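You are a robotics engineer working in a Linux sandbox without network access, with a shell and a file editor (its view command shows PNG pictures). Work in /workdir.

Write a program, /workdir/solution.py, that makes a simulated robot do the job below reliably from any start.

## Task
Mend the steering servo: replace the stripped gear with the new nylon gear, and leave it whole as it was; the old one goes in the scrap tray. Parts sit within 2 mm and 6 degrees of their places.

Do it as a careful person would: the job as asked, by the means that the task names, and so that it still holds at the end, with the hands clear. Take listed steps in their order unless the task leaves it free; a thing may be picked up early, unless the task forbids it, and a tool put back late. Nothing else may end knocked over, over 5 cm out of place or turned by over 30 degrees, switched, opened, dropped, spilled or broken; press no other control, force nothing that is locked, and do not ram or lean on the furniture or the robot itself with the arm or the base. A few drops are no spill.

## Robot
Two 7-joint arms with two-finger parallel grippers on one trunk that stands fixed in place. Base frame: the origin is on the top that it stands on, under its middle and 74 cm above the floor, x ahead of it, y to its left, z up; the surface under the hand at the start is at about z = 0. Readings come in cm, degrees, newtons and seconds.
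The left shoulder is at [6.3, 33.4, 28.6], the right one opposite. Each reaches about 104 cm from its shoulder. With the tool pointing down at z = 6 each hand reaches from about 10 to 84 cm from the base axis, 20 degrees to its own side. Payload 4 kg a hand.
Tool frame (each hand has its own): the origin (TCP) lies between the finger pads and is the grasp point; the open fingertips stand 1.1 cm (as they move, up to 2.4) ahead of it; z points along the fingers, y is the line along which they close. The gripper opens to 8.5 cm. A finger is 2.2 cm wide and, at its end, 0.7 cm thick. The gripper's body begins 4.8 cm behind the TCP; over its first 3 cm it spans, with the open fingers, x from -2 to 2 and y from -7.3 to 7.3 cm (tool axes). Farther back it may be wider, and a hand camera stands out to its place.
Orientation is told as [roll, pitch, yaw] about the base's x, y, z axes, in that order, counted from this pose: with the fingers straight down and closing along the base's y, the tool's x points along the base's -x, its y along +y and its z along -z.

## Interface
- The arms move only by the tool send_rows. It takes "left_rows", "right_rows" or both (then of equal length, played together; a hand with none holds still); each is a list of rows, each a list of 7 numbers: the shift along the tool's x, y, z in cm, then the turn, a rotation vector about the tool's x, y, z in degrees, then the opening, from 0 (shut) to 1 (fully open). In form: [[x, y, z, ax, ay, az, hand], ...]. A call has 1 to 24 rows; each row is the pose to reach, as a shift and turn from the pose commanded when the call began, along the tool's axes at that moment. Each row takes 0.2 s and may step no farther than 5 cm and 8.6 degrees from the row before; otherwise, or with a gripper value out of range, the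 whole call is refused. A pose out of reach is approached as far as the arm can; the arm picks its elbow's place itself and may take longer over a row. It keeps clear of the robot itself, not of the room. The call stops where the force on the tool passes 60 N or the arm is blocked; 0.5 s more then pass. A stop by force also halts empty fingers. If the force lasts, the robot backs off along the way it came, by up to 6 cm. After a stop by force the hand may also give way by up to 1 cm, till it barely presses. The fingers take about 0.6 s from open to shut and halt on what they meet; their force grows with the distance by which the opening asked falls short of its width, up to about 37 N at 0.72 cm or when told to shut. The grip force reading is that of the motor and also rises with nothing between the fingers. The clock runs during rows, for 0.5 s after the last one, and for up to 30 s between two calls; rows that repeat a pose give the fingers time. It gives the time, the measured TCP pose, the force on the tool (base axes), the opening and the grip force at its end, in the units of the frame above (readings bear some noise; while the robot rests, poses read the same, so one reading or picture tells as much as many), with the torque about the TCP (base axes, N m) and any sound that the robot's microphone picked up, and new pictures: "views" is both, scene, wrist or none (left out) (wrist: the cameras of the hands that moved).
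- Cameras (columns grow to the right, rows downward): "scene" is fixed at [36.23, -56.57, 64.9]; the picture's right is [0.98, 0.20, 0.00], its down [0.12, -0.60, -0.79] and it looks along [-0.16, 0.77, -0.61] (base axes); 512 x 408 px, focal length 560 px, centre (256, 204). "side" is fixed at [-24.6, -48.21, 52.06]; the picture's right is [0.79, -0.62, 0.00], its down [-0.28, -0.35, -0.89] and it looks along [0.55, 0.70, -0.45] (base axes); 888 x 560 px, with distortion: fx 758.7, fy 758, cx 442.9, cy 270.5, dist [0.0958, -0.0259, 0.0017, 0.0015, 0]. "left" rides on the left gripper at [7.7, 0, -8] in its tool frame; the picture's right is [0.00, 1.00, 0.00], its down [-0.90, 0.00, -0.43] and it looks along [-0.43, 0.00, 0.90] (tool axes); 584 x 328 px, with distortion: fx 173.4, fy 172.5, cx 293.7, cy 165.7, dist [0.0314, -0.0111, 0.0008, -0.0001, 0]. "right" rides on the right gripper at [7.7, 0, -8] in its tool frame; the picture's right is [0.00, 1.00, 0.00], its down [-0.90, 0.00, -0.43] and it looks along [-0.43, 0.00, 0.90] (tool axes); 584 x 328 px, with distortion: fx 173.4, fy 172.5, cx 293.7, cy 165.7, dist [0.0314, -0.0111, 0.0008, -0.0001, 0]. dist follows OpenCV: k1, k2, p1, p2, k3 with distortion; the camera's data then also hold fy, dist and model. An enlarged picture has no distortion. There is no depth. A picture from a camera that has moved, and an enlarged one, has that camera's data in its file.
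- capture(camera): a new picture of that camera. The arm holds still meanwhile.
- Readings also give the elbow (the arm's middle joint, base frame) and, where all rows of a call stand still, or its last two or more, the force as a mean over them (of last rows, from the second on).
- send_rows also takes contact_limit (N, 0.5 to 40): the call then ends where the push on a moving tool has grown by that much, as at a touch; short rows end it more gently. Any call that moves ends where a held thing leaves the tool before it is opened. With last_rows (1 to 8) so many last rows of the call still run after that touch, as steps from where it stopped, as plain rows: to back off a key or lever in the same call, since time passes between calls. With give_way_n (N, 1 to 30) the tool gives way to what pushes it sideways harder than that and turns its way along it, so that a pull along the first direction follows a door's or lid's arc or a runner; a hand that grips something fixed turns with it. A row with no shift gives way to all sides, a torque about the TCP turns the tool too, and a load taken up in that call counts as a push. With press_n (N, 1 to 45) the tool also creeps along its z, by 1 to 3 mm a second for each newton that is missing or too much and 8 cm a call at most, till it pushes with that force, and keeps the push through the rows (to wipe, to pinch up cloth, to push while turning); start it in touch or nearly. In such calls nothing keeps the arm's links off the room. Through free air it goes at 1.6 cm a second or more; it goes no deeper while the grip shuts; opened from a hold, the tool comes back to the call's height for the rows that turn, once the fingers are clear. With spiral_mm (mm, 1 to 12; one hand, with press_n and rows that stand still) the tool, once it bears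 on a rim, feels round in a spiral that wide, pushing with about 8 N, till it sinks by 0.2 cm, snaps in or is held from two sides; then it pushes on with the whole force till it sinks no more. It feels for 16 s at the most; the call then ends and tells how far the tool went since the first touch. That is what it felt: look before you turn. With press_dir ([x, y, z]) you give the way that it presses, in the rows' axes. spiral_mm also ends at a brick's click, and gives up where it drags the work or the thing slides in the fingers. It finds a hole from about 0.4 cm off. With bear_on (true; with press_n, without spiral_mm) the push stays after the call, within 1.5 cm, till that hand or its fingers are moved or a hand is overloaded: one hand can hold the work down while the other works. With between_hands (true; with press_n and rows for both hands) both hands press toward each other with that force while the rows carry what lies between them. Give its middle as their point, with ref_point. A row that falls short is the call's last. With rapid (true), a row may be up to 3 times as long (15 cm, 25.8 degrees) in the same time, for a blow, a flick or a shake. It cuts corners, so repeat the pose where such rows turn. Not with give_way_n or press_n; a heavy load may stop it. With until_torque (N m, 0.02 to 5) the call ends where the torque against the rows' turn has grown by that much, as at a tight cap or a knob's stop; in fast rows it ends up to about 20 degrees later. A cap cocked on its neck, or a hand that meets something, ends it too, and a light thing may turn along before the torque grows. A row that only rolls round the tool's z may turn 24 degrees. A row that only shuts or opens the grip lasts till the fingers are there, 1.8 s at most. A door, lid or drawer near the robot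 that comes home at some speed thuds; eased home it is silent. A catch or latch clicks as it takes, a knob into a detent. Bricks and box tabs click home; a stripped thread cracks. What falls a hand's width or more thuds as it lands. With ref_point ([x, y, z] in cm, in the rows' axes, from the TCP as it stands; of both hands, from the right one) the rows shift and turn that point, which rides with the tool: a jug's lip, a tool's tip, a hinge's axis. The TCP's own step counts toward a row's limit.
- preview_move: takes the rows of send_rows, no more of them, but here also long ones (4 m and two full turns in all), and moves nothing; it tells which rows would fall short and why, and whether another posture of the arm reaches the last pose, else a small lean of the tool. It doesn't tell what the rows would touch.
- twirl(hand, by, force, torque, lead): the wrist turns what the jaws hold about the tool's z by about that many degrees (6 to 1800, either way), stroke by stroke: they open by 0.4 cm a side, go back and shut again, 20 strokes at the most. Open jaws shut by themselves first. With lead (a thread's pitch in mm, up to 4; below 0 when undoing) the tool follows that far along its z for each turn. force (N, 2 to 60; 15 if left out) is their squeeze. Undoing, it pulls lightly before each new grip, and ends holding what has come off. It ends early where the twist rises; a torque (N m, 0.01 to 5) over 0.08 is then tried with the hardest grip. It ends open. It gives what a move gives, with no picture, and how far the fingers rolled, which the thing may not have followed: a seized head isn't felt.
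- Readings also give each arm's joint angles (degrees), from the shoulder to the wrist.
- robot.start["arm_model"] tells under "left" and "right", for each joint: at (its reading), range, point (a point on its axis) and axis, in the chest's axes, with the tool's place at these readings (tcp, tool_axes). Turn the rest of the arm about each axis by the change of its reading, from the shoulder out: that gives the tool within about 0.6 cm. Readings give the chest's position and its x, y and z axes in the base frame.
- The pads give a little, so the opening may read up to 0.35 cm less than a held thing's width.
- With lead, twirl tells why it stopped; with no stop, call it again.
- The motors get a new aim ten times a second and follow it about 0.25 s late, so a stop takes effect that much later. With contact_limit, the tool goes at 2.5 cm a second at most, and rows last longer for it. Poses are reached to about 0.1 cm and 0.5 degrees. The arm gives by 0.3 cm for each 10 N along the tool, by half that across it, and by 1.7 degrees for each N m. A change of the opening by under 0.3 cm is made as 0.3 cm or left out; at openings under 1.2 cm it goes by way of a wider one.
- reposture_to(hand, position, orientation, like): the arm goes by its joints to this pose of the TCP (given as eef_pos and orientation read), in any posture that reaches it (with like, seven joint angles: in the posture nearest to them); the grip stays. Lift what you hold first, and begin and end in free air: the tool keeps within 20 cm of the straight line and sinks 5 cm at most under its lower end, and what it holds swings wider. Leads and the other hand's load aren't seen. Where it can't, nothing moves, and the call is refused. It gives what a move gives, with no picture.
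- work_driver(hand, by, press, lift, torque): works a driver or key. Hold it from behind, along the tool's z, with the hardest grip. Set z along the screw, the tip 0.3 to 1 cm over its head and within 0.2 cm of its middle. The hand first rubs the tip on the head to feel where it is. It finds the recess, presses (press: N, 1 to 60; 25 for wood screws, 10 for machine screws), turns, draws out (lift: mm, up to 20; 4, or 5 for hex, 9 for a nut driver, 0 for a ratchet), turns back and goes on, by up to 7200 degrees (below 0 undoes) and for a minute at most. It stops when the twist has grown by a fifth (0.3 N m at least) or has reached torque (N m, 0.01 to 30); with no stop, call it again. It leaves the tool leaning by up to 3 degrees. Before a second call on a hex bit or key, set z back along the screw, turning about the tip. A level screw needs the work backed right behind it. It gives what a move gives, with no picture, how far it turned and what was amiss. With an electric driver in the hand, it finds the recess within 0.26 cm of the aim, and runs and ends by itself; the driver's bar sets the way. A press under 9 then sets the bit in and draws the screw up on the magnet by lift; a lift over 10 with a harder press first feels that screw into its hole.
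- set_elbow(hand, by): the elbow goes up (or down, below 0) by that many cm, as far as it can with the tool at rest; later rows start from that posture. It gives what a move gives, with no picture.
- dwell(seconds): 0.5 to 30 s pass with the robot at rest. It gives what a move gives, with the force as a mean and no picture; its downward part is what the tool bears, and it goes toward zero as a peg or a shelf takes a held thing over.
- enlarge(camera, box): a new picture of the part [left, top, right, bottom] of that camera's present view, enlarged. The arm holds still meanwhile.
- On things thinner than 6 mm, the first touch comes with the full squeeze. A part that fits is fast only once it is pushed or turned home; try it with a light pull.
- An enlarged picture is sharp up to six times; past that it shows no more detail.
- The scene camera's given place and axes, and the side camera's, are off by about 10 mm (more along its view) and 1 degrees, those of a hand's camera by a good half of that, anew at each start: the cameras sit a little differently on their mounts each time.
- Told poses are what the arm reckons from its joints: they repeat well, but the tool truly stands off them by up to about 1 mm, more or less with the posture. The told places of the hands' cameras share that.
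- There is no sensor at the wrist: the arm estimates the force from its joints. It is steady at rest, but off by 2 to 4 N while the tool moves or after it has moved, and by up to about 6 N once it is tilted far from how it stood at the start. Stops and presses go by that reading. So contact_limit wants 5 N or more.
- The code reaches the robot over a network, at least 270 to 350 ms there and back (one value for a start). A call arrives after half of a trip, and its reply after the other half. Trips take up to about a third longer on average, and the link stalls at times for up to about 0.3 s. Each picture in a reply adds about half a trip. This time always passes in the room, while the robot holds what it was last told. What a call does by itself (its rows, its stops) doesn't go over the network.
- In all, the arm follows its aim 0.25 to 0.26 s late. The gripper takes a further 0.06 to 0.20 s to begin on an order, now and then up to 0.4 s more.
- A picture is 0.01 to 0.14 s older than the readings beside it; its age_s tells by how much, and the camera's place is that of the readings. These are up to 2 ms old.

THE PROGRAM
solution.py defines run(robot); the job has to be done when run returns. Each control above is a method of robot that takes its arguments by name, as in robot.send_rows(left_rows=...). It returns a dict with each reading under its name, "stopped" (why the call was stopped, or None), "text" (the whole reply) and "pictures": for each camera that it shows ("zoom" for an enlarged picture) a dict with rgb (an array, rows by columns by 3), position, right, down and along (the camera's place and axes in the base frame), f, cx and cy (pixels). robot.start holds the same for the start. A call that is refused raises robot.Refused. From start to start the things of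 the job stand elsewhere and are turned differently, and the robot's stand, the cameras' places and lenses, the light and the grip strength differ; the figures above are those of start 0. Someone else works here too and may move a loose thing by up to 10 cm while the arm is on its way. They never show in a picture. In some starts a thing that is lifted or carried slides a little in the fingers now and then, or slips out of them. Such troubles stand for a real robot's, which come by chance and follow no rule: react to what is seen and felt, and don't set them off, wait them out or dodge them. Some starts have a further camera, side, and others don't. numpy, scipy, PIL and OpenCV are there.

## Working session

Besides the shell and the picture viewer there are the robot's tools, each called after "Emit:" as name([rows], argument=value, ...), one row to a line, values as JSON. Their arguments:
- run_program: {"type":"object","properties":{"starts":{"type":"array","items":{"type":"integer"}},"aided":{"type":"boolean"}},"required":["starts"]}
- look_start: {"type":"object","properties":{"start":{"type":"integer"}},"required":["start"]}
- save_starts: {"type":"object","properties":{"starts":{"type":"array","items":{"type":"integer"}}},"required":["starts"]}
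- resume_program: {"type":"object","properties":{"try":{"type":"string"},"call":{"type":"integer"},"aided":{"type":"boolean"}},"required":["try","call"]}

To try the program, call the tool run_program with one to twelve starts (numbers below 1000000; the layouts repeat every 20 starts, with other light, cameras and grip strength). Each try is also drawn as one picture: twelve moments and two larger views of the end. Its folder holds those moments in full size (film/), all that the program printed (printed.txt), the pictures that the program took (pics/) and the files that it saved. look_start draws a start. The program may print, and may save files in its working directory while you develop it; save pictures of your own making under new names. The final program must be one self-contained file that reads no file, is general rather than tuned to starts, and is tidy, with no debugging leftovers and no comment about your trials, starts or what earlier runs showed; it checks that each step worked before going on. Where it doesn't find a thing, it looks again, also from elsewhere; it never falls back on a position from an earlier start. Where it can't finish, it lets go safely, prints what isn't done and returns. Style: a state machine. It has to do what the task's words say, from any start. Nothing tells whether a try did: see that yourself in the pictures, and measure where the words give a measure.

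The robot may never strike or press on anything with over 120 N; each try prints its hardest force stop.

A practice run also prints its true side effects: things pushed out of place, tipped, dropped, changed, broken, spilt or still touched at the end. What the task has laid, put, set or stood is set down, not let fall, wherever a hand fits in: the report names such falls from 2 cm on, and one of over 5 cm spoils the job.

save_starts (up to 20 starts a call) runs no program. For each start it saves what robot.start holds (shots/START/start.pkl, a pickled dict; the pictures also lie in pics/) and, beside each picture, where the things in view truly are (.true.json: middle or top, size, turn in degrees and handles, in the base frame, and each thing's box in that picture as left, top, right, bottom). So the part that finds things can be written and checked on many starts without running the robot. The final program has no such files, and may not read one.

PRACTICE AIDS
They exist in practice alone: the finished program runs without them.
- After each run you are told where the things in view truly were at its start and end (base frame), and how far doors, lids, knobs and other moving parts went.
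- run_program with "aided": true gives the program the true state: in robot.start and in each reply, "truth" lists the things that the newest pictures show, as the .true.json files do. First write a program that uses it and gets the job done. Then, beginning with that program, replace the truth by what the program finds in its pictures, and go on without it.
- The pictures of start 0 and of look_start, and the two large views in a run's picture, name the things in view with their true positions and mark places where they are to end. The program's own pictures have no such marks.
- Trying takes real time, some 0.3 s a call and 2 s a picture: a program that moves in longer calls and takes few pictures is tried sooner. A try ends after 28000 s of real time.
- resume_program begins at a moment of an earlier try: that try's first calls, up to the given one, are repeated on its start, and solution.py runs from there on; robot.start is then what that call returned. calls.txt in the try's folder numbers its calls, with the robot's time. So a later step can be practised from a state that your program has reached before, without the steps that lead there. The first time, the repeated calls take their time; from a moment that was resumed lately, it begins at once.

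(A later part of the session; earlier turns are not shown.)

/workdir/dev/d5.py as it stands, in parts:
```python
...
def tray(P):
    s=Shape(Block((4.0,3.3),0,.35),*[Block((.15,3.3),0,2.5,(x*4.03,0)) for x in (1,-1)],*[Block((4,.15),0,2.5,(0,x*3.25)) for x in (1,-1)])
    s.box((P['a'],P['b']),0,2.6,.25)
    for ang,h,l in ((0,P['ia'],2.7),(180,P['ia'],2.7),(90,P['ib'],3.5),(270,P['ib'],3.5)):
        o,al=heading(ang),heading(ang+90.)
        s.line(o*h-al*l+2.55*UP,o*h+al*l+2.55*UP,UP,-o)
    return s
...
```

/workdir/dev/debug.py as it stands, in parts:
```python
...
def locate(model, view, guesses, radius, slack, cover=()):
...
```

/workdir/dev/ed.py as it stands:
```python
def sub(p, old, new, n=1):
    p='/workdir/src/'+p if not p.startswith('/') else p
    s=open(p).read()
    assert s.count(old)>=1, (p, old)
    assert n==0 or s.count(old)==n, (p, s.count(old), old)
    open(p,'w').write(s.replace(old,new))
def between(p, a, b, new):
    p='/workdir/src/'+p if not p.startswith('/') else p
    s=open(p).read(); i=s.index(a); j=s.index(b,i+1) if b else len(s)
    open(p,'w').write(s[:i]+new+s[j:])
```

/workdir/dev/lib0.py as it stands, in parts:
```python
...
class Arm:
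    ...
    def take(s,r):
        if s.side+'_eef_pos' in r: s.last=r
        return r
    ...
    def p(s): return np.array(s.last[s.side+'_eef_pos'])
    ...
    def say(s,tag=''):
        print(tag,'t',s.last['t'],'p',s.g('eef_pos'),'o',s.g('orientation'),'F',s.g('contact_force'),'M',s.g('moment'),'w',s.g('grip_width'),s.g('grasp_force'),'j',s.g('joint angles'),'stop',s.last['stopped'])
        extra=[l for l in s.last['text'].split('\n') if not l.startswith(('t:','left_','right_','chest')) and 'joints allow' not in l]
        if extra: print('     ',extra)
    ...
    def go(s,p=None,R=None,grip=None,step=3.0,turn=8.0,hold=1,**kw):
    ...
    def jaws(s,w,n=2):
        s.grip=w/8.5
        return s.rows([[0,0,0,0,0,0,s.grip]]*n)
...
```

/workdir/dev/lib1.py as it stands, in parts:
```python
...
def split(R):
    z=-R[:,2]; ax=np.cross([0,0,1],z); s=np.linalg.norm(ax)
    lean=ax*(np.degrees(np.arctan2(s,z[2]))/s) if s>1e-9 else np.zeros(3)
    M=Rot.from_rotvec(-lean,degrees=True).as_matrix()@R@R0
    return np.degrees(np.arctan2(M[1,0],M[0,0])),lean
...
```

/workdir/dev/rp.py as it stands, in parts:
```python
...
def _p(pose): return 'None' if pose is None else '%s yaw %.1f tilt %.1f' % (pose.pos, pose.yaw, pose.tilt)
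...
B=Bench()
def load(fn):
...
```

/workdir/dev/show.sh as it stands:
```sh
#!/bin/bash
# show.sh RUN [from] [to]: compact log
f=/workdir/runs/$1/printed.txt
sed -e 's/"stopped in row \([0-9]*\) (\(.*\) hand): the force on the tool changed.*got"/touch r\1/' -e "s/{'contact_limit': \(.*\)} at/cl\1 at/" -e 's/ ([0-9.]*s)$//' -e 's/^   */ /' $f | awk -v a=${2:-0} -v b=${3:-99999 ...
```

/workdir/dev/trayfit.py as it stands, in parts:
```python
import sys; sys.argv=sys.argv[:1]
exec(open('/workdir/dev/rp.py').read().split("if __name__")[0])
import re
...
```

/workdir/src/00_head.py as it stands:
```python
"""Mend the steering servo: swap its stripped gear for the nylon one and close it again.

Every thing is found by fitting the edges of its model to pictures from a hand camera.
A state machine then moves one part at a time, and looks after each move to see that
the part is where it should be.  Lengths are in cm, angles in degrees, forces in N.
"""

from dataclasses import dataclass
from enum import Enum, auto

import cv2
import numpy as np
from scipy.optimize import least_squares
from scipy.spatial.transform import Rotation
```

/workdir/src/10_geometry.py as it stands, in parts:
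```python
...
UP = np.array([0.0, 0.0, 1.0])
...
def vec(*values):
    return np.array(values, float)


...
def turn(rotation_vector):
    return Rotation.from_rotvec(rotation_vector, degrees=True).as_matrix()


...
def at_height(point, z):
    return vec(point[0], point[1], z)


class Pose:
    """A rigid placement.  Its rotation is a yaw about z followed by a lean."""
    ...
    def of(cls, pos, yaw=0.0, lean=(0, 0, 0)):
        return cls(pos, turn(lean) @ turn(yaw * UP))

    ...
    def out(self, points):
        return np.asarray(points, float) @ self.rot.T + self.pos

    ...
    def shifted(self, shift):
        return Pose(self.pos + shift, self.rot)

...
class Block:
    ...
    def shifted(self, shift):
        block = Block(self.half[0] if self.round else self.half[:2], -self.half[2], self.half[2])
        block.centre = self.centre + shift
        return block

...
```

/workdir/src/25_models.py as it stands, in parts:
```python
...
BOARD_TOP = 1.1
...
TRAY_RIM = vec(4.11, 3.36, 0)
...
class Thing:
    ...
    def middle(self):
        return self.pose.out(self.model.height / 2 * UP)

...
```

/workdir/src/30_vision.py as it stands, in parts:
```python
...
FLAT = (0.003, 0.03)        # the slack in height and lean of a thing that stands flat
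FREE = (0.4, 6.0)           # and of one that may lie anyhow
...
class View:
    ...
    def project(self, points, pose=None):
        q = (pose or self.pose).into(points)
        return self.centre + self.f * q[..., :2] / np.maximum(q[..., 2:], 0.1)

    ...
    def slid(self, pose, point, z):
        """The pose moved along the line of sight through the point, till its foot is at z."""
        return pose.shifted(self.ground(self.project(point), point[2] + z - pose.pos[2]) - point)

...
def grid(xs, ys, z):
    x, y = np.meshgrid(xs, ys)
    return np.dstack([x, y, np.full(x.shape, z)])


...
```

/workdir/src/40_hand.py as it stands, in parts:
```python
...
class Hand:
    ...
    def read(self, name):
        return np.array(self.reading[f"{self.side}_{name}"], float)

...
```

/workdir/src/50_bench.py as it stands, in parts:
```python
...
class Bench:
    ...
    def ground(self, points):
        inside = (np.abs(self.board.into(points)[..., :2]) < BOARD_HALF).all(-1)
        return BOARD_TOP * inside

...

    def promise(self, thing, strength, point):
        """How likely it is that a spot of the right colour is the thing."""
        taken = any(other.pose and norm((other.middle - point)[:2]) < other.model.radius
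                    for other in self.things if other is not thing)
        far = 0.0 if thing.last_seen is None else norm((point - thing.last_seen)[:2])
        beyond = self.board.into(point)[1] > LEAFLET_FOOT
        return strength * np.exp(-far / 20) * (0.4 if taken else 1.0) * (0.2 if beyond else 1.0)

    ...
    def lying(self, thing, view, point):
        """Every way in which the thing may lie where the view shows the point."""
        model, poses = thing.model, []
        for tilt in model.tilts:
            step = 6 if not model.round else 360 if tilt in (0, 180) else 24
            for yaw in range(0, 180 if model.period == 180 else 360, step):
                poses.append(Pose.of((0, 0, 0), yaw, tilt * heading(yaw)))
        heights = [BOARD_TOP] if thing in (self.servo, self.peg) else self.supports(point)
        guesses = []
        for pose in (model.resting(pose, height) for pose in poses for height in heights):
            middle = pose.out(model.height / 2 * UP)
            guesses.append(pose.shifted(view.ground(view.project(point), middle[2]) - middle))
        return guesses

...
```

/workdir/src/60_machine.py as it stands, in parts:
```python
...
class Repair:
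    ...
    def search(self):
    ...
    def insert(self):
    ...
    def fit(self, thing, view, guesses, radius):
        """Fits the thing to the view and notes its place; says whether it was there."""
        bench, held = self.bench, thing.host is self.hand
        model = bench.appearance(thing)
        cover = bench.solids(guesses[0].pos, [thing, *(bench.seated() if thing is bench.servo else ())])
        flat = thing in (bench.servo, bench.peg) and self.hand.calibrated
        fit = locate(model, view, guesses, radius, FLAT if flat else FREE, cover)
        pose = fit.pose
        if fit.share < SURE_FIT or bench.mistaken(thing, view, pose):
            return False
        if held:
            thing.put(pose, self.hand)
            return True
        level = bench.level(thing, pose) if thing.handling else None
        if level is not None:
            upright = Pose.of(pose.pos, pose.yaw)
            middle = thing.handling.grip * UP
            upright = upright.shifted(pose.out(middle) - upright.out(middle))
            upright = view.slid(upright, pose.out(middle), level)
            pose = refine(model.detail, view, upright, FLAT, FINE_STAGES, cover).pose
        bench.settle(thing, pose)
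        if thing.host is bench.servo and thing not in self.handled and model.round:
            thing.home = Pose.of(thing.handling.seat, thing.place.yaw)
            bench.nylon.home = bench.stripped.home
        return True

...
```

```bash
cd /workdir && python - <<'E'
import sys; sys.path.insert(0,'/workdir/dev')
from ed import *
sub('00_head.py','from scipy.optimize import least_squares','from scipy.optimize import least_squares, linprog')
sub('50_bench.py','''    def promise(self''','''    def propped(self, view, rim, yaw):
        """The tray, flat or tipped over the board's edge, where the view shows its rim's middle."""
        pixel, top = view.project(rim), self.tray.model.height * UP
        base = grid(*(np.linspace(-half, half, 17) for half in TRAY_RIM[:2]), 0.0).reshape(-1, 3)
        base = base @ turn(yaw * UP).T
        pose = Pose.of(at_height(rim, BOARD_TOP / 2), yaw)
        for _ in range(2):
            place = view.ground(pixel, pose.out(top)[2]) - pose.rot @ top
            x, y, z = linprog(UP, -base - UP, -self.ground(place + base), bounds=(None, None)).x
            pose = Pose.of(at_height(place, z), yaw, np.degrees(vec(y, -x, 0)))
        return view.slid(pose.shifted(rim - pose.out(top)), rim, z)

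    def promise(self''')
sub('50_bench.py','''        model, poses = thing.model, []
''','''        if thing is self.tray:
            return [self.propped(view, point, yaw) for yaw in range(0, 180, 6)]
        model, poses = thing.model, []
''')
sub('50_bench.py','range(0, 180 if model.period == 180 else 360, step)','range(0, 360, step)')
sub('60_machine.py','''        pose = fit.pose
        if fit.share''','''        if thing is bench.tray and fit.pose:
            guess = bench.propped(view, fit.pose.out(model.height * UP), fit.pose.yaw)
            fit = max(fit, locate(model, view, [guess], 0.6, FLAT, cover), key=lambda f: f.merit)
        pose = fit.pose
        if fit.share''')
E
cat > dev/traytest.py <<'E'
import sys,re; sys.argv=sys.argv[:1]
exec(open('/workdir/dev/rp.py').read().split("if __name__")[0])
def board(fn):
    s=int(re.search(r'start(\d+)',fn).group(1))%20
    for f in glob.glob(f'/workdir/shots/{s}/pics/*.true.json'):
        for x in json.load(open(f))['things']:
            if x['name']=='repair board': return Pose.of((*x['centre'][:2],0),x['yaw'])
for fn in open('/tmp/trayfiles.txt').read().split():
    if not ('017_' in fn or '021_' in fn or '013_start0' in fn or '013_start17' in fn): continue
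    d=load(fn); B.board=board(fn); t=time.time(); v=d['view']
    pt=d['guesses'][0].out(1.3*UP)
    f=locate(d['model'],v,B.lying(B.tray,v,pt),2.0,FREE,d['cover'])
    g=B.propped(v,f.pose.out(2.6*UP),f.pose.yaw); f2=locate(d['model'],v,[g],0.6,FLAT,d['cover'])
    print(fn[-21:-4],'%.2f'%f.share,_p(f.pose),'| %.2f'%f2.share,_p(f2.pose),'%.1fs'%(time.time()-t))
E
python dev/traytest.py
```

```text
s/013_start0/L007 0.93 [14.41 -2.94  0.57] yaw 165.3 tilt 6.9 | 0.83 [14.47 -2.94  0.72] yaw 165.1 tilt 8.3 0.4s
s/013_start0/L030 0.73 [13.59 -3.6   0.56] yaw 175.6 tilt 7.7 | 0.81 [13.6  -3.55  0.62] yaw 175.7 tilt 7.8 0.4s
s/013_start0/L031 0.73 [13.59 -3.6   0.56] yaw 175.6 tilt 7.7 | 0.81 [13.6  -3.55  0.62] yaw 175.7 tilt 7.8 0.4s
s/013_start0/L033 0.85 [13.58 -3.56  0.57] yaw 175.6 tilt 7.6 | 0.92 [13.59 -3.52  0.62] yaw 175.7 tilt 7.8 0.5s
/013_start17/L007 0.67 [18.05 -9.49  1.28] yaw -1.1 tilt 1.4 | 0.77 [17.73 -9.46  0.98] yaw -1.7 tilt 13.6 0.4s
/013_start17/L030 0.85 [16.44 -9.33  0.75] yaw 176.3 tilt 9.7 | 0.78 [16.46 -9.36  0.72] yaw 176.1 tilt 9.5 0.4s
/013_start17/L032 0.92 [16.46 -9.32  0.77] yaw 176.3 tilt 9.8 | 0.74 [16.46 -9.35  0.73] yaw 176.2 tilt 9.5 0.4s
/013_start17/L035 0.78 [16.2  -9.3   0.64] yaw 176.5 tilt 10.4 | 0.94 [16.14 -9.3   0.68] yaw 176.2 tilt 9.4 0.4s
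017_start100/L007 0.93 [14.55 -2.97  0.64] yaw 164.8 tilt 7.0 | 0.82 [14.6  -2.98  0.73] yaw 164.5 tilt 8.4 0.4s
017_start100/L030 0.84 [13.72 -3.81  0.08] yaw 175.5 tilt 8.1 | 0.63 [13.69 -3.65  0.63] yaw 175.9 tilt 8.8 0.4s
017_start100/L031 0.83 [13.72 -3.81  0.08] yaw 175.5 tilt 8.1 | 0.64 [13.69 -3.65  0.63] yaw 175.9 tilt 8.8 0.4s
017_start100/L033 0.83 [13.72 -3.76  0.1 ] yaw 175.4 tilt 7.7 | 0.76 [13.68 -3.64  0.63] yaw 175.9 tilt 8.8 0.5s
017_start100/L036 0.84 [13.44 -4.06  0.07] yaw -2.5 tilt 8.1 | 0.72 [13.39 -3.93  0.59] yaw -2.2 tilt 8.2 0.5s
017_start100/L069 0.78 [13.12 -4.34 -0.01] yaw 0.7 tilt 8.6 | 0.82 [13.04 -4.19  0.55] yaw 1.0 tilt 7.7 0.5s
017_start101/L007 0.72 [7.7  7.74 1.75] yaw 125.1 tilt 0.8 | 0.93 [7.24 8.03 1.1 ] yaw 125.0 tilt 0.0 0.4s
017_start101/L030 0.92 [7.25 8.06 1.06] yaw 124.8 tilt 0.4 | 0.92 [7.25 8.06 1.1 ] yaw 124.9 tilt 0.0 0.5s
017_start101/L033 0.92 [7.25 8.05 1.07] yaw 124.8 tilt 0.3 | 0.92 [7.25 8.05 1.1 ] yaw 124.9 tilt 0.0 0.5s
017_start103/L007 0.93 [35.38  6.87  1.11] yaw 30.3 tilt 0.8 | 0.90 [35.37  6.85  1.1 ] yaw 30.3 tilt 0.0 0.5s
017_start103/L030 0.92 [35.37  6.8   1.08] yaw 30.3 tilt 1.1 | 0.78 [35.36  6.82  1.1 ] yaw 30.3 tilt 0.0 0.4s
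017_start103/L033 0.92 [35.39  6.83  1.08] yaw 30.3 tilt 1.0 | 0.80 [35.38  6.84  1.1 ] yaw 30.3 tilt 0.0 0.5s
017_start103/L063 0.88 [35.37  6.87  1.11] yaw 30.1 tilt 1.5 | 0.92 [35.38  6.86  1.1 ] yaw 30.4 tilt 0.0 0.5s
017_start104/L007 0.93 [ 23.99 -15.06   1.1 ] yaw 88.0 tilt 1.7 | 0.87 [ 24.04 -15.07   1.1 ] yaw 88.0 tilt 0.0 0.4s
017_start104/L032 0.90 [ 24.07 -15.06   1.13] yaw 87.9 tilt 0.5 | 0.90 [ 24.05 -15.05   1.1 ] yaw 87.9 tilt 0.0 0.5s
017_start104/L035 0.88 [ 24.06 -15.05   1.14] yaw 88.0 tilt 0.2 | 0.87 [ 24.04 -15.04   1.1 ] yaw 87.9 tilt 0.0 0.5s
017_start104/L066 0.92 [ 24.09 -15.04   1.16] yaw 87.9 tilt 0.5 | 0.93 [ 24.05 -15.04   1.1 ] yaw 87.9 tilt 0.0 0.4s
017_start105/L007 0.91 [22.81 -4.24  1.12] yaw 114.7 tilt 1.1 | 0.88 [22.79 -4.23  1.1 ] yaw 114.7 tilt 0.0 0.5s
017_start105/L030 0.92 [22.78 -4.35  0.53] yaw 114.8 tilt 0.9 | 0.92 [22.83 -4.23  1.1 ] yaw 114.7 tilt 0.0 0.5s
017_start105/L033 0.92 [22.8  -4.35  0.53] yaw 114.8 tilt 0.8 | 0.92 [22.85 -4.23  1.1 ] yaw 114.7 tilt 0.0 0.5s
017_start106/L007 0.83 [14.35 -2.36  1.27] yaw 70.3 tilt 4.7 | 0.90 [14.36 -2.33  1.1 ] yaw 70.2 tilt 0.0 0.4s
017_start106/L030 0.93 [14.23 -2.42  0.61] yaw 70.2 tilt 0.8 | 0.93 [14.35 -2.33  1.1 ] yaw 70.2 tilt 0.0 0.5s
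017_start106/L033 0.92 [14.22 -2.4   0.59] yaw 70.2 tilt 0.8 | 0.93 [14.35 -2.31  1.1 ] yaw 70.2 tilt 0.0 0.5s
017_start106/L061 0.75 [14.34 -2.31  0.69] yaw 70.7 tilt 4.0 | 0.80 [14.38 -2.28  1.1 ] yaw 70.3 tilt 0.0 0.4s
017_start107/L007 0.92 [22.26  4.13  1.07] yaw 65.9 tilt 0.3 | 0.93 [22.27  4.13  1.1 ] yaw 65.8 tilt 0.0 0.4s
017_start107/L030 0.73 [22.47  4.14  0.84] yaw 65.5 tilt 2.7 | 0.92 [22.27  4.18  1.1 ] yaw 65.9 tilt 0.0 0.5s
017_start107/L033 0.91 [22.27  4.17  1.12] yaw 65.8 tilt 0.2 | 0.91 [22.27  4.17  1.1 ] yaw 65.9 tilt 0.0 0.5s
017_start107/L061 0.82 [22.34  4.15  1.08] yaw 65.9 tilt 4.0 | 0.92 [22.33  4.19  1.1 ] yaw 65.8 tilt 0.0 0.5s
017_start109/L007 0.78 [13.6   1.51  0.75] yaw 113.3 tilt 6.1 | 0.76 [13.64  1.44  0.68] yaw 113.3 tilt 7.9 0.4s
017_start109/L030 0.89 [14.21  2.5   0.62] yaw 90.0 tilt 9.0 | 0.85 [14.23  2.51  0.65] yaw 90.0 tilt 9.3 0.4s
017_start109/L031 0.90 [14.21  2.5   0.62] yaw 90.0 tilt 9.0 | 0.85 [14.23  2.51  0.65] yaw 90.0 tilt 9.3 0.4s
017_start109/L033 0.73 [14.18  2.42  0.25] yaw 89.7 tilt 6.3 | 0.64 [14.21  2.48  0.68] yaw 90.0 tilt 9.7 0.4s
017_start109/L036 0.72 [14.02  2.68  0.31] yaw 86.8 tilt 3.3 | 0.65 [14.41  2.72  0.63] yaw 86.8 tilt 10.7 0.4s
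017_start109/L067 0.91 [14.02  2.95  0.11] yaw 84.0 tilt 8.8 | 0.86 [13.96  3.02  0.59] yaw 84.3 tilt 10.0 0.4s
017_start110/L007 0.86 [35.85 -0.08  1.25] yaw 146.0 tilt 4.8 | 0.93 [35.85 -0.06  1.1 ] yaw 145.9 tilt 0.0 0.4s
017_start110/L030 0.70 [35.98  0.21  1.06] yaw 145.2 tilt 1.4 | 0.91 [35.89  0.01  1.1 ] yaw 145.9 tilt 0.0 0.4s
017_start110/L033 0.76 [35.86 -0.08  1.04] yaw 146.0 tilt 5.1 | 0.90 [35.91 -0.01  1.1 ] yaw 145.9 tilt 0.0 0.4s
017_start110/L063 0.93 [35.88 -0.03  1.11] yaw 145.9 tilt 0.6 | 0.93 [35.86 -0.03  1.1 ] yaw 145.9 tilt 0.0 0.4s
017_start111/L007 0.93 [27.15 -5.07  1.21] yaw 39.2 tilt 0.9 | 0.80 [27.11 -5.02  1.1 ] yaw 39.2 tilt 0.0 0.4s
017_start111/L030 0.64 [27.38 -5.14  0.73] yaw 38.1 tilt 4.7 | 0.84 [27.15 -4.98  1.1 ] yaw 39.2 tilt 0.0 0.4s
017_start111/L033 0.66 [27.39 -5.16  0.71] yaw 38.2 tilt 4.4 | 0.82 [27.14 -5.    1.1 ] yaw 39.2 tilt 0.0 0.4s
017_start111/L065 0.75 [27.91 -4.99  1.76] yaw 38.7 tilt 2.6 | 0.58 [27.22 -4.96  1.1 ] yaw 39.2 tilt 0.0 0.4s
017_start113/L007 0.93 [ 17.18 -15.97   0.81] yaw 63.0 tilt 8.0 | 0.79 [ 17.21 -15.97   0.86] yaw 62.6 tilt 9.5 0.3s
017_start113/L030 0.90 [ 15.85 -17.02   0.22] yaw 91.2 tilt 9.0 | 0.76 [ 16.08 -17.13   0.65] yaw 91.0 tilt 9.4 0.3s
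017_start113/L031 0.90 [ 15.85 -17.02   0.22] yaw 91.2 tilt 9.0 | 0.76 [ 16.08 -17.13   0.65] yaw 91.0 tilt 9.4 0.3s
017_start113/L033 0.84 [ 15.79 -17.1    0.25] yaw 91.5 tilt 5.4 | 0.78 [ 16.08 -17.12   0.65] yaw 91.1 tilt 9.5 0.3s
017_start113/L036 0.84 [ 15.65 -17.2    0.23] yaw 93.1 tilt 5.4 | 0.80 [ 16.09 -17.25   0.63] yaw 93.3 tilt 10.7 0.3s
017_start113/L071 0.93 [ 15.47 -17.51   0.55] yaw 97.6 tilt 8.7 | 0.57 [ 15.15 -17.52   0.  ] yaw 97.7 tilt 0.0 0.3s
017_start117/L007 0.66 [18.05 -9.38  1.38] yaw -2.5 tilt 2.6 | 0.85 [17.73 -9.35  0.98] yaw -3.1 tilt 13.6 0.3s
017_start117/L030 0.89 [16.49 -9.08  0.74] yaw 175.3 tilt 10.5 | 0.85 [16.47 -9.12  0.68] yaw 174.8 tilt 9.4 0.4s
017_start117/L033 0.90 [16.15 -9.04  0.71] yaw 175.3 tilt 10.0 | 0.80 [16.14 -9.07  0.68] yaw 175.1 tilt 9.4 0.4s
017_start117/L066 0.91 [15.11 -8.93  0.61] yaw 175.3 tilt 8.5 | 0.82 [15.1  -8.96  0.59] yaw 175.2 tilt 8.2 0.3s
021_start109/L007 0.80 [13.63  1.4   0.75] yaw 113.6 tilt 7.0 | 0.72 [13.6   1.43  0.68] yaw 113.7 tilt 7.5 0.4s
021_start109/L030 0.86 [14.2   2.47  0.58] yaw 90.4 tilt 8.9 | 0.74 [14.24  2.47  0.65] yaw 90.2 tilt 9.4 0.4s
021_start109/L031 0.86 [14.2   2.48  0.58] yaw 90.4 tilt 8.9 | 0.74 [14.24  2.47  0.65] yaw 90.2 tilt 9.4 0.4s
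021_start109/L033 0.76 [14.23  2.47  0.7 ] yaw 90.0 tilt 5.8 | 0.71 [14.19  2.44  0.66] yaw 90.3 tilt 9.5 0.4s
021_start109/L036 0.73 [13.83  2.63  0.19] yaw 86.0 tilt 3.0 | 0.63 [14.27  2.66  0.63] yaw 86.2 tilt 10.7 0.4s
021_start109/L069 0.89 [13.75  3.09  0.61] yaw 81.8 tilt 8.6 | 0.68 [13.4   3.06  0.  ] yaw 81.9 tilt 0.0 0.4s
021_start113/L007 0.93 [ 17.22 -15.97   0.87] yaw 63.0 tilt 8.3 | 0.80 [ 17.24 -15.96   0.86] yaw 62.7 tilt 9.6 0.3s
021_start113/L030 0.65 [ 16.96 -16.47   1.07] yaw 86.1 tilt 10.4 | 0.63 [ 16.54 -16.75   0.73] yaw 85.5 tilt 10.2 0.4s
021_start113/L031 0.65 [ 16.96 -16.47   1.07] yaw 86.1 tilt 10.4 | 0.64 [ 16.54 -16.75   0.73] yaw 85.5 tilt 10.2 0.4s
021_start113/L033 0.77 [ 16.75 -16.81   0.78] yaw 85.5 tilt 9.5 | 0.74 [ 16.52 -16.79   0.73] yaw 85.4 tilt 9.9 0.4s
021_start113/L036 0.74 [ 16.5  -17.     0.74] yaw 88.6 tilt 9.4 | 0.78 [ 16.26 -16.99   0.69] yaw 88.4 tilt 9.6 0.4s
021_start113/L069 0.61 [ 15.66 -17.1    1.05] yaw 99.3 tilt 12.7 | 0.45 [ 15.49 -17.67   0.  ] yaw 98.0 tilt 0.0 0.3s
021_start113/L070 0.63 [ 15.66 -17.09   1.05] yaw 99.2 tilt 12.6 | 0.46 [ 15.49 -17.67   0.  ] yaw 98.0 tilt 0.0 0.3s
021_start118/L007 0.74 [ 13.14 -12.71   0.69] yaw 19.1 tilt 7.7 | 0.69 [ 13.16 -12.76   0.76] yaw 19.0 tilt 8.4 0.4s
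021_start118/L030 0.93 [ 12.25 -11.94   0.1 ] yaw 5.1 tilt 7.2 | 0.93 [ 12.14 -11.83   0.66] yaw 5.1 tilt 8.0 0.4s
021_start118/L031 0.88 [ 12.14 -11.91   0.57] yaw 4.5 tilt 9.1 | 0.57 [ 12.18 -11.8    0.63] yaw 5.4 tilt 8.8 0.4s
021_start118/L033 0.59 [ 12.5  -11.07   1.41] yaw 4.6 tilt 12.6 | 0.49 [ 12.11 -11.86   0.63] yaw 4.0 tilt 8.8 0.4s
021_start118/L036 0.63 [ 11.96 -11.36   0.62] yaw 2.6 tilt 10.1 | 0.59 [ 11.92 -11.34   0.62] yaw 2.2 tilt 7.6 0.4s
021_start118/L039 0.93 [ 11.79 -11.38   0.6 ] yaw 179.7 tilt 7.4 | 0.93 [ 11.82 -11.38   0.59] yaw 179.8 tilt 8.2 0.5s
021_start118/L042 0.63 [ 11.71 -10.87   0.71] yaw -2.1 tilt 9.1 | 0.84 [ 11.68 -11.21   0.55] yaw -2.2 tilt 7.7 0.4s
```

```bash
cd /workdir && python - <<'E'
import sys; sys.path.insert(0,'/workdir/dev')
from ed import *
sub('60_machine.py','''            fit = max(fit, locate(model, view, [guess], 0.6, FLAT, cover), key=lambda f: f.merit)
''','''            propped = locate(model, view, [guess], 0.6, FLAT, cover)
            fit = propped if propped.share > 0.7 * fit.share else fit
''')
E
cat dev/lib0.py; dev/show.sh 021_start113 181 198 | grep -v TRUE; awk '$2>180 && $2<200' runs/021_start113/calls.txt
```

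```text
import numpy as np, cv2, pickle
from scipy.spatial.transform import Rotation as Rot
R0=np.diag([-1.,1.,-1.])
def rot(yaw,pitch=0,roll=0): return Rot.from_euler('xyz',[roll,pitch,yaw],degrees=True).as_matrix()@R0
def unit(a): return np.array([np.cos(np.radians(a)),np.sin(np.radians(a)),0.])
class Arm:
    def __init__(s,robot,side):
        s.r=robot; s.side=side; s.last=robot.start; s.grip=1.0; s.log=[]
    def take(s,r):
        if s.side+'_eef_pos' in r: s.last=r
        return r
    @property
    def p(s): return np.array(s.last[s.side+'_eef_pos'])
    @property
    def R(s):
        o=s.last[s.side+'_orientation']; return rot(o[2],o[1],o[0])
    def g(s,k): return s.last[s.side+'_'+k]
    def say(s,tag=''):
        print(tag,'t',s.last['t'],'p',s.g('eef_pos'),'o',s.g('orientation'),'F',s.g('contact_force'),'M',s.g('moment'),'w',s.g('grip_width'),s.g('grasp_force'),'j',s.g('joint angles'),'stop',s.last['stopped'])
        extra=[l for l in s.last['text'].split('\n') if not l.startswith(('t:','left_','right_','chest')) and 'joints allow' not in l]
        if extra: print('     ',extra)
    def rows(s,rows,**kw):
        return s.take(s.r.send_rows(**{s.side+'_rows':[[float(x) for x in r] for r in rows]},**kw))
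    def go(s,p=None,R=None,grip=None,step=3.0,turn=8.0,hold=1,**kw):
        p=s.p if p is None else np.array(p,float); R=s.R if R is None else R
        if grip is not None: s.grip=grip
        while True:
            d=s.R.T@(p-s.p); w=Rot.from_matrix(s.R.T@R).as_rotvec(degrees=True)
            n=max(1,int(np.ceil(max(np.linalg.norm(d)/step,np.linalg.norm(w)/turn))))
            m=min(n,24-hold)
            rows=[[*(d*k/n),*(w*k/n),s.grip] for k in range(1,m+1)]
            if m==n: rows+= [rows[-1]]*hold
            r=s.rows(rows,**kw)
            if m==n or r['stopped']: return r
    def fine(s,p,R,**kw):
        s.go(p,R,**kw)
        for i in range(2):
            if np.linalg.norm(s.p-p)<0.02: break
            s.go(p,R)
    def jaws(s,w,n=2):
        s.grip=w/8.5
        return s.rows([[0,0,0,0,0,0,s.grip]]*n)
    def shot(s,cam=None):
        cam=cam or s.side
        r=s.r.capture(camera=cam); return r['pictures'][cam]
    def zoom(s,pic,X,k=5,cam=None):
        u,v=proj(pic,X); H,W=pic['rgb'].shape[:2]; w,h=W/k/2,H/k/2
        u=np.clip(u,w,W-w); v=np.clip(v,h,H-h)
        r=s.r.enlarge(camera=cam or s.side,box=[int(u-w),int(v-h),int(u+w),int(v+h)])
        return r['pictures']['zoom']
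def proj(pic,X):
    d=np.array(X,float)-pic['position']; z=d@pic['along']
    return pic['cx']+pic['f']*(d@pic['right'])/z, pic['cy']+pic.get('fy',pic['f'])*(d@pic['down'])/z
def truth(r,name):
    for t in r.get('truth',[]):
        if t['name']==name and 'centre' in t: return t
def tr(robot):
    for t in robot.capture(camera='scene').get('truth'):
        if t['name'] not in ('leaflet','teal club t-shirt','repair board','scrap tray'): print('   ',t)
def camof(a):
    return dict(position=a.p+a.R@[7.74,0,-8.04],right=a.R@[0,1,0],down=a.R@[-.9015,0,-.4328],along=a.R@[-.4328,0,.9015],f=173.4,cx=293.7,cy=165.7,rgb=np.zeros((328,584,3)))
def zm(a,X,k): return a.zoom(camof(a),X,k)
 181.3 ALIGN right output gear -> peg
 L024 n=1 share 0.81 [ 24.3  -13.33   3.24] yaw -25.4 tilt 0.1
 output gear in hand: [-0.41 -0.02 -2.99] yaw -0.5 tilt 0.6 [-0.51  0.32  0.  ]
 187.5 INSERT right output gear -> peg
 send cl6.0 at [ 24.6  -13.49   4.73] err [-0.03  0.01  0.76] F [-2.5 -2.4 -0.7] w 2.27 [touch r15]
 191.8 RELEASE right output gear -> peg
 L025 n=1 share 0.89 [ 24.26 -13.28   1.78] yaw -25.3 tilt 0.3
 output gear in peg: [ 0.07 -0.    0.5 ] yaw -25.3 tilt 0.0 
 197.2 PLAN right stripped gear -> scrap tray
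 grasp [26.68  8.49  8.27] yaw -85.8 tilt 12.0 berth [ 16.89 -15.58   0.9 ] yaw -165.8 tilt 0.0 goal [ 16.92 -15.57   3.67] yaw -165.8 tilt 12.0
 197.2 APPROACH right stripped gear -> scrap tray
 L026 n=1 share 0.67 [26.68  8.44  1.1 ] yaw -85.6 tilt 0.0
 L027 n=1 share 0.69 [26.67  8.5   5.54] yaw -71.9 tilt 0.1
 stripped gear in servo: [-0.03 -0.    4.4 ] yaw 13.6 tilt 0.0 
139 181.3 s send_rows
140 181.7 s enlarge
141 182.3 s enlarge
142 183.1 s capture
143 185.4 s send_rows
144 185.8 s enlarge
145 187.5 s send_rows
146 187.8 s capture
147 191.8 s send_rows
148 192.1 s capture
149 193.6 s send_rows
150 195.6 s send_rows
151 197.2 s send_rows
152 197.6 s enlarge
153 199.4 s preview_move
154 199.7 s preview_move
```

```bash
cd /workdir && cat dev/lib0.py > solution.py && cat >> solution.py <<'E'
def tray(robot,tag):
    r=robot.capture(camera='scene')
    print(tag,[(t['name'][:6],t['centre'],t['yaw'],t['tilt']) for t in r['truth'] if 'centre' in t and t['name'] in('scrap tray','repair board','output gear')])
def run(robot):
    a=Arm(robot,'right'); a.grip=1.3/8.5
    a.take(robot.dwell(seconds=0.5)); a.say('start'); tray(robot,'start')
    z0=a.p[2]
    for z in (5.6,5.3,5.0,4.85):
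        a.go([*a.p[:2],z],step=0.12); a.say('z%.2f'%z); tray(robot,'  ')
        robot.dwell(seconds=2); tray(robot,'  ')
    a.jaws(3.4); a.say('open'); tray(robot,'open')
    for i in range(4): robot.dwell(seconds=2); tray(robot,'  ')
    a.go(a.p+[0,0,3],step=0.6); tray(robot,'up')
    for i in range(4): robot.dwell(seconds=3); tray(robot,'  ')
E
```

```text
(no output)
```

Emit:
resume_program(try="021_start113", call=145, aided=true)

```text
start 113: the program ran to its end; ended at 248 s after 38 calls; force stops 0; side effects: none; picture: runs/022_start113/film.png
truly, at the start (base frame, cm): steering servo middle [26.7, 8.4, 4.2], turned -85.0 degrees; nylon gear middle [15.6, -5.9, 0.8], turned -14.0 degrees; gear cover middle [26.6, 8.6, 6.5], turned -85.0 degrees; blue servo horn middle [26.8, 6.8, 8.5], turned -85.0 degrees; scrap tray top [17.1, -15.9, 1.2], turned -117.0 degrees; leaflet middle [51.8, -2.0, 13.3], turned -89.0 degrees; repair board middle [25.7, -1.9, 1.4], turned -80.0 degrees; scrap tray middle [17.0, -16.0, 2.1], turned -117.0 degrees; teal club t-shirt middle [28.1, 50.2, 4.3], its own corners (two of the hem, then the upper outer ends) [[27.5, 62.7, 0.9], [29.7, 48.2, 0.2], [17.6, 59.9, 0.3], [34.4, 58.4, 0.1]], the middle of its top edge [25.3, 37.2, 1.1], 13% lying open
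truly, at the end (base frame, cm): steering servo middle [26.7, 8.5, 4.2], turned -85.0 degrees; brass gear middle [26.5, 10.1, 6.0], turned -85.0 degrees; nylon gear middle [15.6, -5.9, 0.8], turned -14.0 degrees; output gear middle [24.3, -13.3, 3.3], turned -28.0 degrees; gear cover middle [29.2, -5.2, 2.4], turned -105.0 degrees; blue servo horn middle [16.6, 10.9, 1.8], turned -65.0 degrees; stripped gear middle [26.7, 8.4, 6.3], turned -85.0 degrees; scrap tray top [16.0, -17.1, 1.1], turned -89.0 degrees; scrap tray middle [15.9, -17.1, 1.9], turned -89.0 degrees; repair board middle [25.8, -1.9, 1.4], turned -80.0 degrees; leaflet middle [51.8, -2.0, 13.3], turned -89.0 degrees; teal club t-shirt middle [28.1, 50.2, 4.3], its own corners (two of the hem, then the upper outer ends) [[27.5, 62.7, 0.9], [29.7, 48.2, 0.2], [17.6, 59.9, 0.3], [34.4, 58.4, 0.1]], the middle of its top edge [25.3, 37.2, 1.1], 13% lying open
1], -102.0, 9), ('repair', [25.8, -1.9, 1.3], -80.0, 0)]
   [('output', [24.3, -13.3, 3.8], -29.0, 0), ('scrap ', [16.5, -16.6, 2.0], -98.0, 9), ('repair', [25.8, -1.9, 1.4], -80.0, 0)]
z5.00 t 202.6 p [24.6, -13.51, 5.06] o [0.4, -0.3, -24.8] F [-5.0, -1.8, 1.9] M [0.28, -0.36, 0.16] w 2.27 33.5 j [24.3, 29.6, -28.7, 138.0, 43.6, 20.3, 63.7] stop None
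   [('output', [24.3, -13.3, 3.7], -29.0, 0), ('scrap ', [16.4, -16.7, 2.0], -96.0, 9), ('repair', [25.8, -1.9, 1.4], -80.0, 0)]
   [('output', [24.3, -13.3, 3.6], -29.0, 0), ('scrap ', [16.2, -16.9, 2.0], -93.0, 9), ('repair', [25.8, -1.9, 1.4], -80.0, 0)]
z4.85 t 208.0 p [24.62, -13.52, 4.86] o [0.4, -0.3, -24.8] F [-3.2, -1.9, 1.2] M [0.1, 0.07, 0.06] w 2.27 33.1 j [24.9, 29.9, -28.0, 138.1, 44.2, 19.8, 63.2] stop None
   [('output', [24.3, -13.3, 3.5], -29.0, 0), ('scrap ', [16.1, -17.0, 2.0], -92.0, 9), ('repair', [25.8, -1.9, 1.4], -80.0, 0)]
   [('output', [24.3, -13.3, 3.4], -29.0, 0), ('scrap ', [15.9, -17.1, 1.9], -90.0, 9), ('repair', [25.8, -1.9, 1.4], -80.0, 0)]
open t 213.5 p [24.65, -13.5, 4.81] o [0.4, -0.3, -24.8] F [-0.7, -0.4, -0.8] M [0.08, -0.01, -0.04] w 3.45 0.1 j [25.0, 30.0, -27.8, 138.1, 44.4, 19.7, 63.0] stop None
open [('output', [24.3, -13.3, 3.3], -28.0, 0), ('scrap ', [15.9, -17.1, 1.9], -89.0, 9), ('repair', [25.8, -1.9, 1.4], -80.0, 0)]
   [('output', [24.3, -13.3, 3.3], -28.0, 0), ('scrap ', [15.9, -17.1, 1.9], -89.0, 9), ('repair', [25.8, -1.9, 1.4], -80.0, 0)]
   [('output', [24.3, -13.3, 3.3], -28.0, 0), ('scrap ', [15.9, -17.1, 1.9], -89.0, 9), ('repair', [25.8, -1.9, 1.4], -80.0, 0)]
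   [('output', [24.3, -13.3, 3.3], -28.0, 0), ('scrap ', [15.9, -17.1, 1.9], -89.0, 9), ('repair', [25.8, -1.9, 1.4], -80.0, 0)]
   [('output', [24.3, -13.3, 3.3], -28.0, 0), ('scrap ', [15.9, -17.1, 1.9], -89.0, 9), ('repair', [25.8, -1.9, 1.4], -80.0, 0)]
up [('output', [24.3, -13.3, 3.3], -28.0, 0), ('scrap ', [15.9, -17.1, 1.9], -89.0, 9), ('repair', [25.8, -1.9, 1.4], -80.0, 0)]
   [('output', [24.3, -13.3, 3.3], -28.0, 0), ('scrap ', [15.9, -17.1, 1.9], -89.0, 9), ('repair', [25.8, -1.9, 1.4], -80.0, 0)]
   [('output', [24.3, -13.3, 3.3], -28.0, 0), ('scrap ', [15.9, -17.1, 1.9], -89.0, 9), ('repair', [25.8, -1.9, 1.4], -80.0, 0)]
   [('output', [24.3, -13.3, 3.3], -28.0, 0), ('scrap ', [15.9, -17.1, 1.9], -89.0, 9), ('repair', [25.8, -1.9, 1.4], -80.0, 0)]
   [('output', [24.3, -13.3, 3.3], -28.0, 0), ('scrap ', [15.9, -17.1, 1.9], -89.0, 9), ('repair', [25.8, -1.9, 1.4], -80.0, 0)]
```

```bash
cd /workdir && dev/show.sh 017_start101 225 420 | cut -c1-170 | head -70; echo ......; dev/show.sh 017_start105 255 400 | cut -c1-170 | head -60
```

```text
 226.7 GRASP right nylon gear -> servo
 send cl6.0 at [20.3   1.61  3.63] err [ 0.01 -0.02 -0.07] F [ 0.2 -0.7  1.1] w 3.43 
 237.8 CARRY right nylon gear -> servo
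 L037 n=1 share 0.66 [35.27 23.67  1.1 ] yaw -163.3 tilt 0.0
 L038 n=1 share 0.22 [35.12 23.73 11.39] yaw -1.1 tilt 2.1
 L039 n=26 share 0.23 [35.45 23.79 11.56] yaw 0.5 tilt 8.0
CARRY: the nylon gear cannot be made out in the fingers
 240.6 RECOVER right nylon gear -> servo
 240.6 PLAN right nylon gear -> servo
 grasp [35.02 23.49 13.9 ] yaw -163.3 tilt 0.2 berth [35.27 23.67  5.5 ] yaw 0.3 tilt 0.0 goal [34.89 23.53  8.05] yaw -163.2 tilt 0.3
 240.6 CARRY right nylon gear -> servo
 L040 n=1 share 0.71 [35.29 23.67  1.1 ] yaw -163.3 tilt 0.0
 L041 n=1 share 0.26 [35.16 23.35 11.56] yaw -5.7 tilt 2.0
 L042 n=26 share 0.21 [35.27 23.94 11.48] yaw 1.9 tilt 8.8
CARRY: the nylon gear cannot be made out in the fingers
 243.7 RECOVER right nylon gear -> servo
 243.7 PLAN right nylon gear -> servo
 grasp [34.93 23.61 14.03] yaw -163.3 tilt 0.2 berth [35.29 23.67  5.5 ] yaw 0.3 tilt 0.0 goal [34.9  23.53  8.05] yaw -163.3 tilt 0.3
 243.7 CARRY right nylon gear -> servo
 L043 n=1 share 0.71 [35.28 23.64  1.1 ] yaw -163.3 tilt 0.0
 L044 n=1 share 0.25 [35.25 23.27 11.7 ] yaw -5.5 tilt 1.7
 L045 n=26 share 0.20 [34.69 23.69 11.01] yaw 0.4 tilt 2.5
CARRY: the nylon gear cannot be made out in the fingers
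 247.9 RECOVER right nylon gear -> servo
 247.9 PLAN right nylon gear -> servo
 grasp [34.92 23.49 14.02] yaw -163.3 tilt 0.5 berth [35.28 23.64  5.5 ] yaw 0.3 tilt 0.0 goal [34.9  23.51  8.05] yaw -163.3 tilt 0.3
 247.9 CARRY right nylon gear -> servo
 L046 n=1 share 0.69 [35.28 23.67  1.1 ] yaw -163.3 tilt 0.0
 L047 n=1 share 0.18 [35.04 23.84 11.41] yaw 1.6 tilt 0.6
 L048 n=26 share 0.24 [35.35 23.96 11.47] yaw 1.2 tilt 9.3
CARRY: the nylon gear cannot be made out in the fingers
 252.2 RECOVER right nylon gear -> servo
 252.2 PLAN right nylon gear -> servo
 grasp [35.   23.59 14.02] yaw -163.3 tilt 0.2 berth [35.28 23.67  5.5 ] yaw 0.3 tilt 0.0 goal [34.89 23.53  8.05] yaw -163.2 tilt 0.3
 252.2 CARRY right nylon gear -> servo
 L049 n=1 share 0.70 [35.26 23.66  1.1 ] yaw -163.3 tilt 0.0
 L050 n=1 share 0.27 [35.19 23.59 11.36] yaw -8.4 tilt 0.7
 L051 n=26 share 0.21 [34.83 23.72 11.18] yaw 0.9 tilt 3.5
CARRY: the nylon gear cannot be made out in the fingers
 256.5 RECOVER right nylon gear -> servo
 256.5 PLAN right nylon gear -> servo
 grasp [34.91 23.52 14.02] yaw -163.3 tilt 0.2 berth [35.26 23.66  5.5 ] yaw 0.3 tilt 0.0 goal [34.87 23.52  8.05] yaw -163.3 tilt 0.3
 256.5 CARRY right nylon gear -> servo
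 L052 n=1 share 0.68 [35.27 23.64  1.1 ] yaw -163.3 tilt 0.0
 L053 n=1 share 0.27 [35.07 23.18 11.41] yaw 14.0 tilt 3.6
 L054 n=26 share 0.28 [35.24 23.34 11.56] yaw 1.2 tilt 7.7
CARRY: the nylon gear cannot be made out in the fingers
 260.8 RECOVER right nylon gear -> servo
 260.8 PLAN right nylon gear -> servo
 grasp [34.93 23.52 13.93] yaw -163.3 tilt 0.5 berth [35.27 23.64  5.5 ] yaw 0.3 tilt 0.0 goal [34.89 23.5   8.05] yaw -163.3 tilt 0.3
 260.8 CARRY right nylon gear -> servo
 L055 n=1 share 0.68 [35.3  23.65  1.1 ] yaw -163.3 tilt 0.0
 L056 n=1 share 0.19 [35.29 23.35 11.55] yaw 9.1 tilt 1.8
 L057 n=26 share 0.22 [35.44 23.8  11.59] yaw 0.8 tilt 8.3
CARRY: the nylon gear cannot be made out in the fingers
 263.8 RECOVER right nylon gear -> servo
 263.8 PLAN right nylon gear -> servo
 grasp [34.96 23.51 13.98] yaw -163.3 tilt 0.3 berth [35.3  23.65  5.5 ] yaw 0.3 tilt 0.0 goal [34.91 23.51  8.05] yaw -163.2 tilt 0.3
 263.8 CARRY right nylon gear -> servo
 L058 n=1 share 0.69 [35.29 23.67  1.1 ] yaw -163.3 tilt 0.0
 L059 n=1 share 0.18 [35.27 23.49 11.67] yaw 10.4 tilt 1.2
 L060 n=26 share 0.24 [35.47 23.92 11.73] yaw 0.4 tilt 8.1
CARRY: the nylon gear cannot be made out in the fingers
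 266.9 RECOVER right nylon gear -> servo
 266.9 PLAN right nylon gear -> servo
 grasp [34.97 23.61 14.08] yaw -163.3 tilt 0.3 berth [35.29 23.67  5.5 ] yaw 0.3 tilt 0.0 goal [34.9  23.53  8.05] yaw -163.2 tilt 0.3
 266.9 CARRY right nylon gear -> servo
 L061 n=1 share 0.69 [35.27 23.65  1.1 ] yaw -163.3 tilt 0.0
 L062 n=1 share 0.25 [35.1  23.24 11.43] yaw -4.2 tilt 3.1
 L063 n=26 share 0.18 [34.69 23.72 10.95] yaw 2.4 tilt 1.7
......
 256.2 PLAN right nylon gear -> servo
PLAN: there is no way to move the nylon gear
 256.2 ABANDON right nylon gear -> None
 256.2 WITHDRAW right nylon gear -> None
 send cl6.0 at [31.78  7.51  7.83] err [-0.02  0.08  7.83] F [-0.2  0.8  2.4] w 2.2 [touch r3]
 268.6 REPORT right nylon gear -> None
Not done: the nylon gear is not in the servo; the output gear is not in the servo; the gear cover is not in the servo; the servo horn is not in the servo
```

```bash
cd /workdir && dev/show.sh 017_start105 228 257 | cut -c1-170; cat > /tmp/v.py <<'E'
import pickle,cv2,sys,numpy as np
ims=[cv2.resize(cv2.imdecode(pickle.load(open(f,'rb'))['rgb'],1)[...,::-1],None,fx=1.3,fy=1.3,interpolation=cv2.INTER_CUBIC) for f in sys.argv[1:]]
while len(ims)%2: ims.append(ims[0]*0)
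cv2.imwrite('/tmp/m.png',np.vstack([np.hstack(ims[i:i+2]) for i in range(0,len(ims),2)]))
E
ls runs/017_start105/L03*.pkl runs/017_start105/L04*.pkl; python /tmp/v.py runs/017_start101/L038.pkl runs/017_start101/L044.pkl runs/017_start105/L038.pkl runs/017_start100/L041.pkl
```

```text
 228.9 RELEASE right stripped gear -> scrap tray
 L033 n=1 share 0.75 [22.81 -4.42  1.02] yaw 115.3 tilt 2.3
 L034 n=1 share 0.69 [22.87 -4.4   1.52] yaw -147.9 tilt 0.3
 stripped gear in scrap tray: [-0.02 -0.04  0.5 ] yaw 96.8 tilt 2.4 
 234.0 PLAN right nylon gear -> servo
 grasp [24.24 11.92  3.71] yaw -163.9 tilt 0.0 berth [32.07  7.66  5.5 ] yaw 21.9 tilt 0.0 goal [31.76  7.41  8.11] yaw -141.4 tilt 0.0
 234.0 APPROACH right nylon gear -> servo
 L035 n=1 share 0.86 [24.65 12.05  1.15] yaw -0.5 tilt 0.4
 L036 n=1 share 0.87 [24.66 12.08  1.1 ] yaw -0.6 tilt 0.2
 241.8 GRASP right nylon gear -> servo
 send cl6.0 at [24.25 11.93  3.67] err [-0.02 -0.05 -0.04] F [1.2 0.1 0.6] w 3.35 
 253.2 CARRY right nylon gear -> servo
 L037 n=1 share 0.64 [32.09  7.65  1.1 ] yaw -141.4 tilt 0.0
 L038 n=1 share 0.80 [32.2   7.71 11.73] yaw 6.0 tilt 3.1
 nylon gear in hand: [-0.46  0.04 -2.29] yaw 147.4 tilt 3.3 [-0.28  3.24  0.  ]
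 256.2 PLAN right nylon gear -> servo
PLAN: there is no way to move the nylon gear
 256.2 ABANDON right nylon gear -> None
 256.2 WITHDRAW right nylon gear -> None
 send cl6.0 at [31.78  7.51  7.83] err [-0.02  0.08  7.83] F [-0.2  0.8  2.4] w 2.2 [touch r3]
runs/017_start105/L030.pkl
runs/017_start105/L031.pkl
runs/017_start105/L032.pkl
runs/017_start105/L033.pkl
runs/017_start105/L034.pkl
runs/017_start105/L035.pkl
runs/017_start105/L036.pkl
runs/017_start105/L037.pkl
runs/017_start105/L038.pklls: cannot access 'runs/017_start105/L04*.pkl': No such file or directory
```

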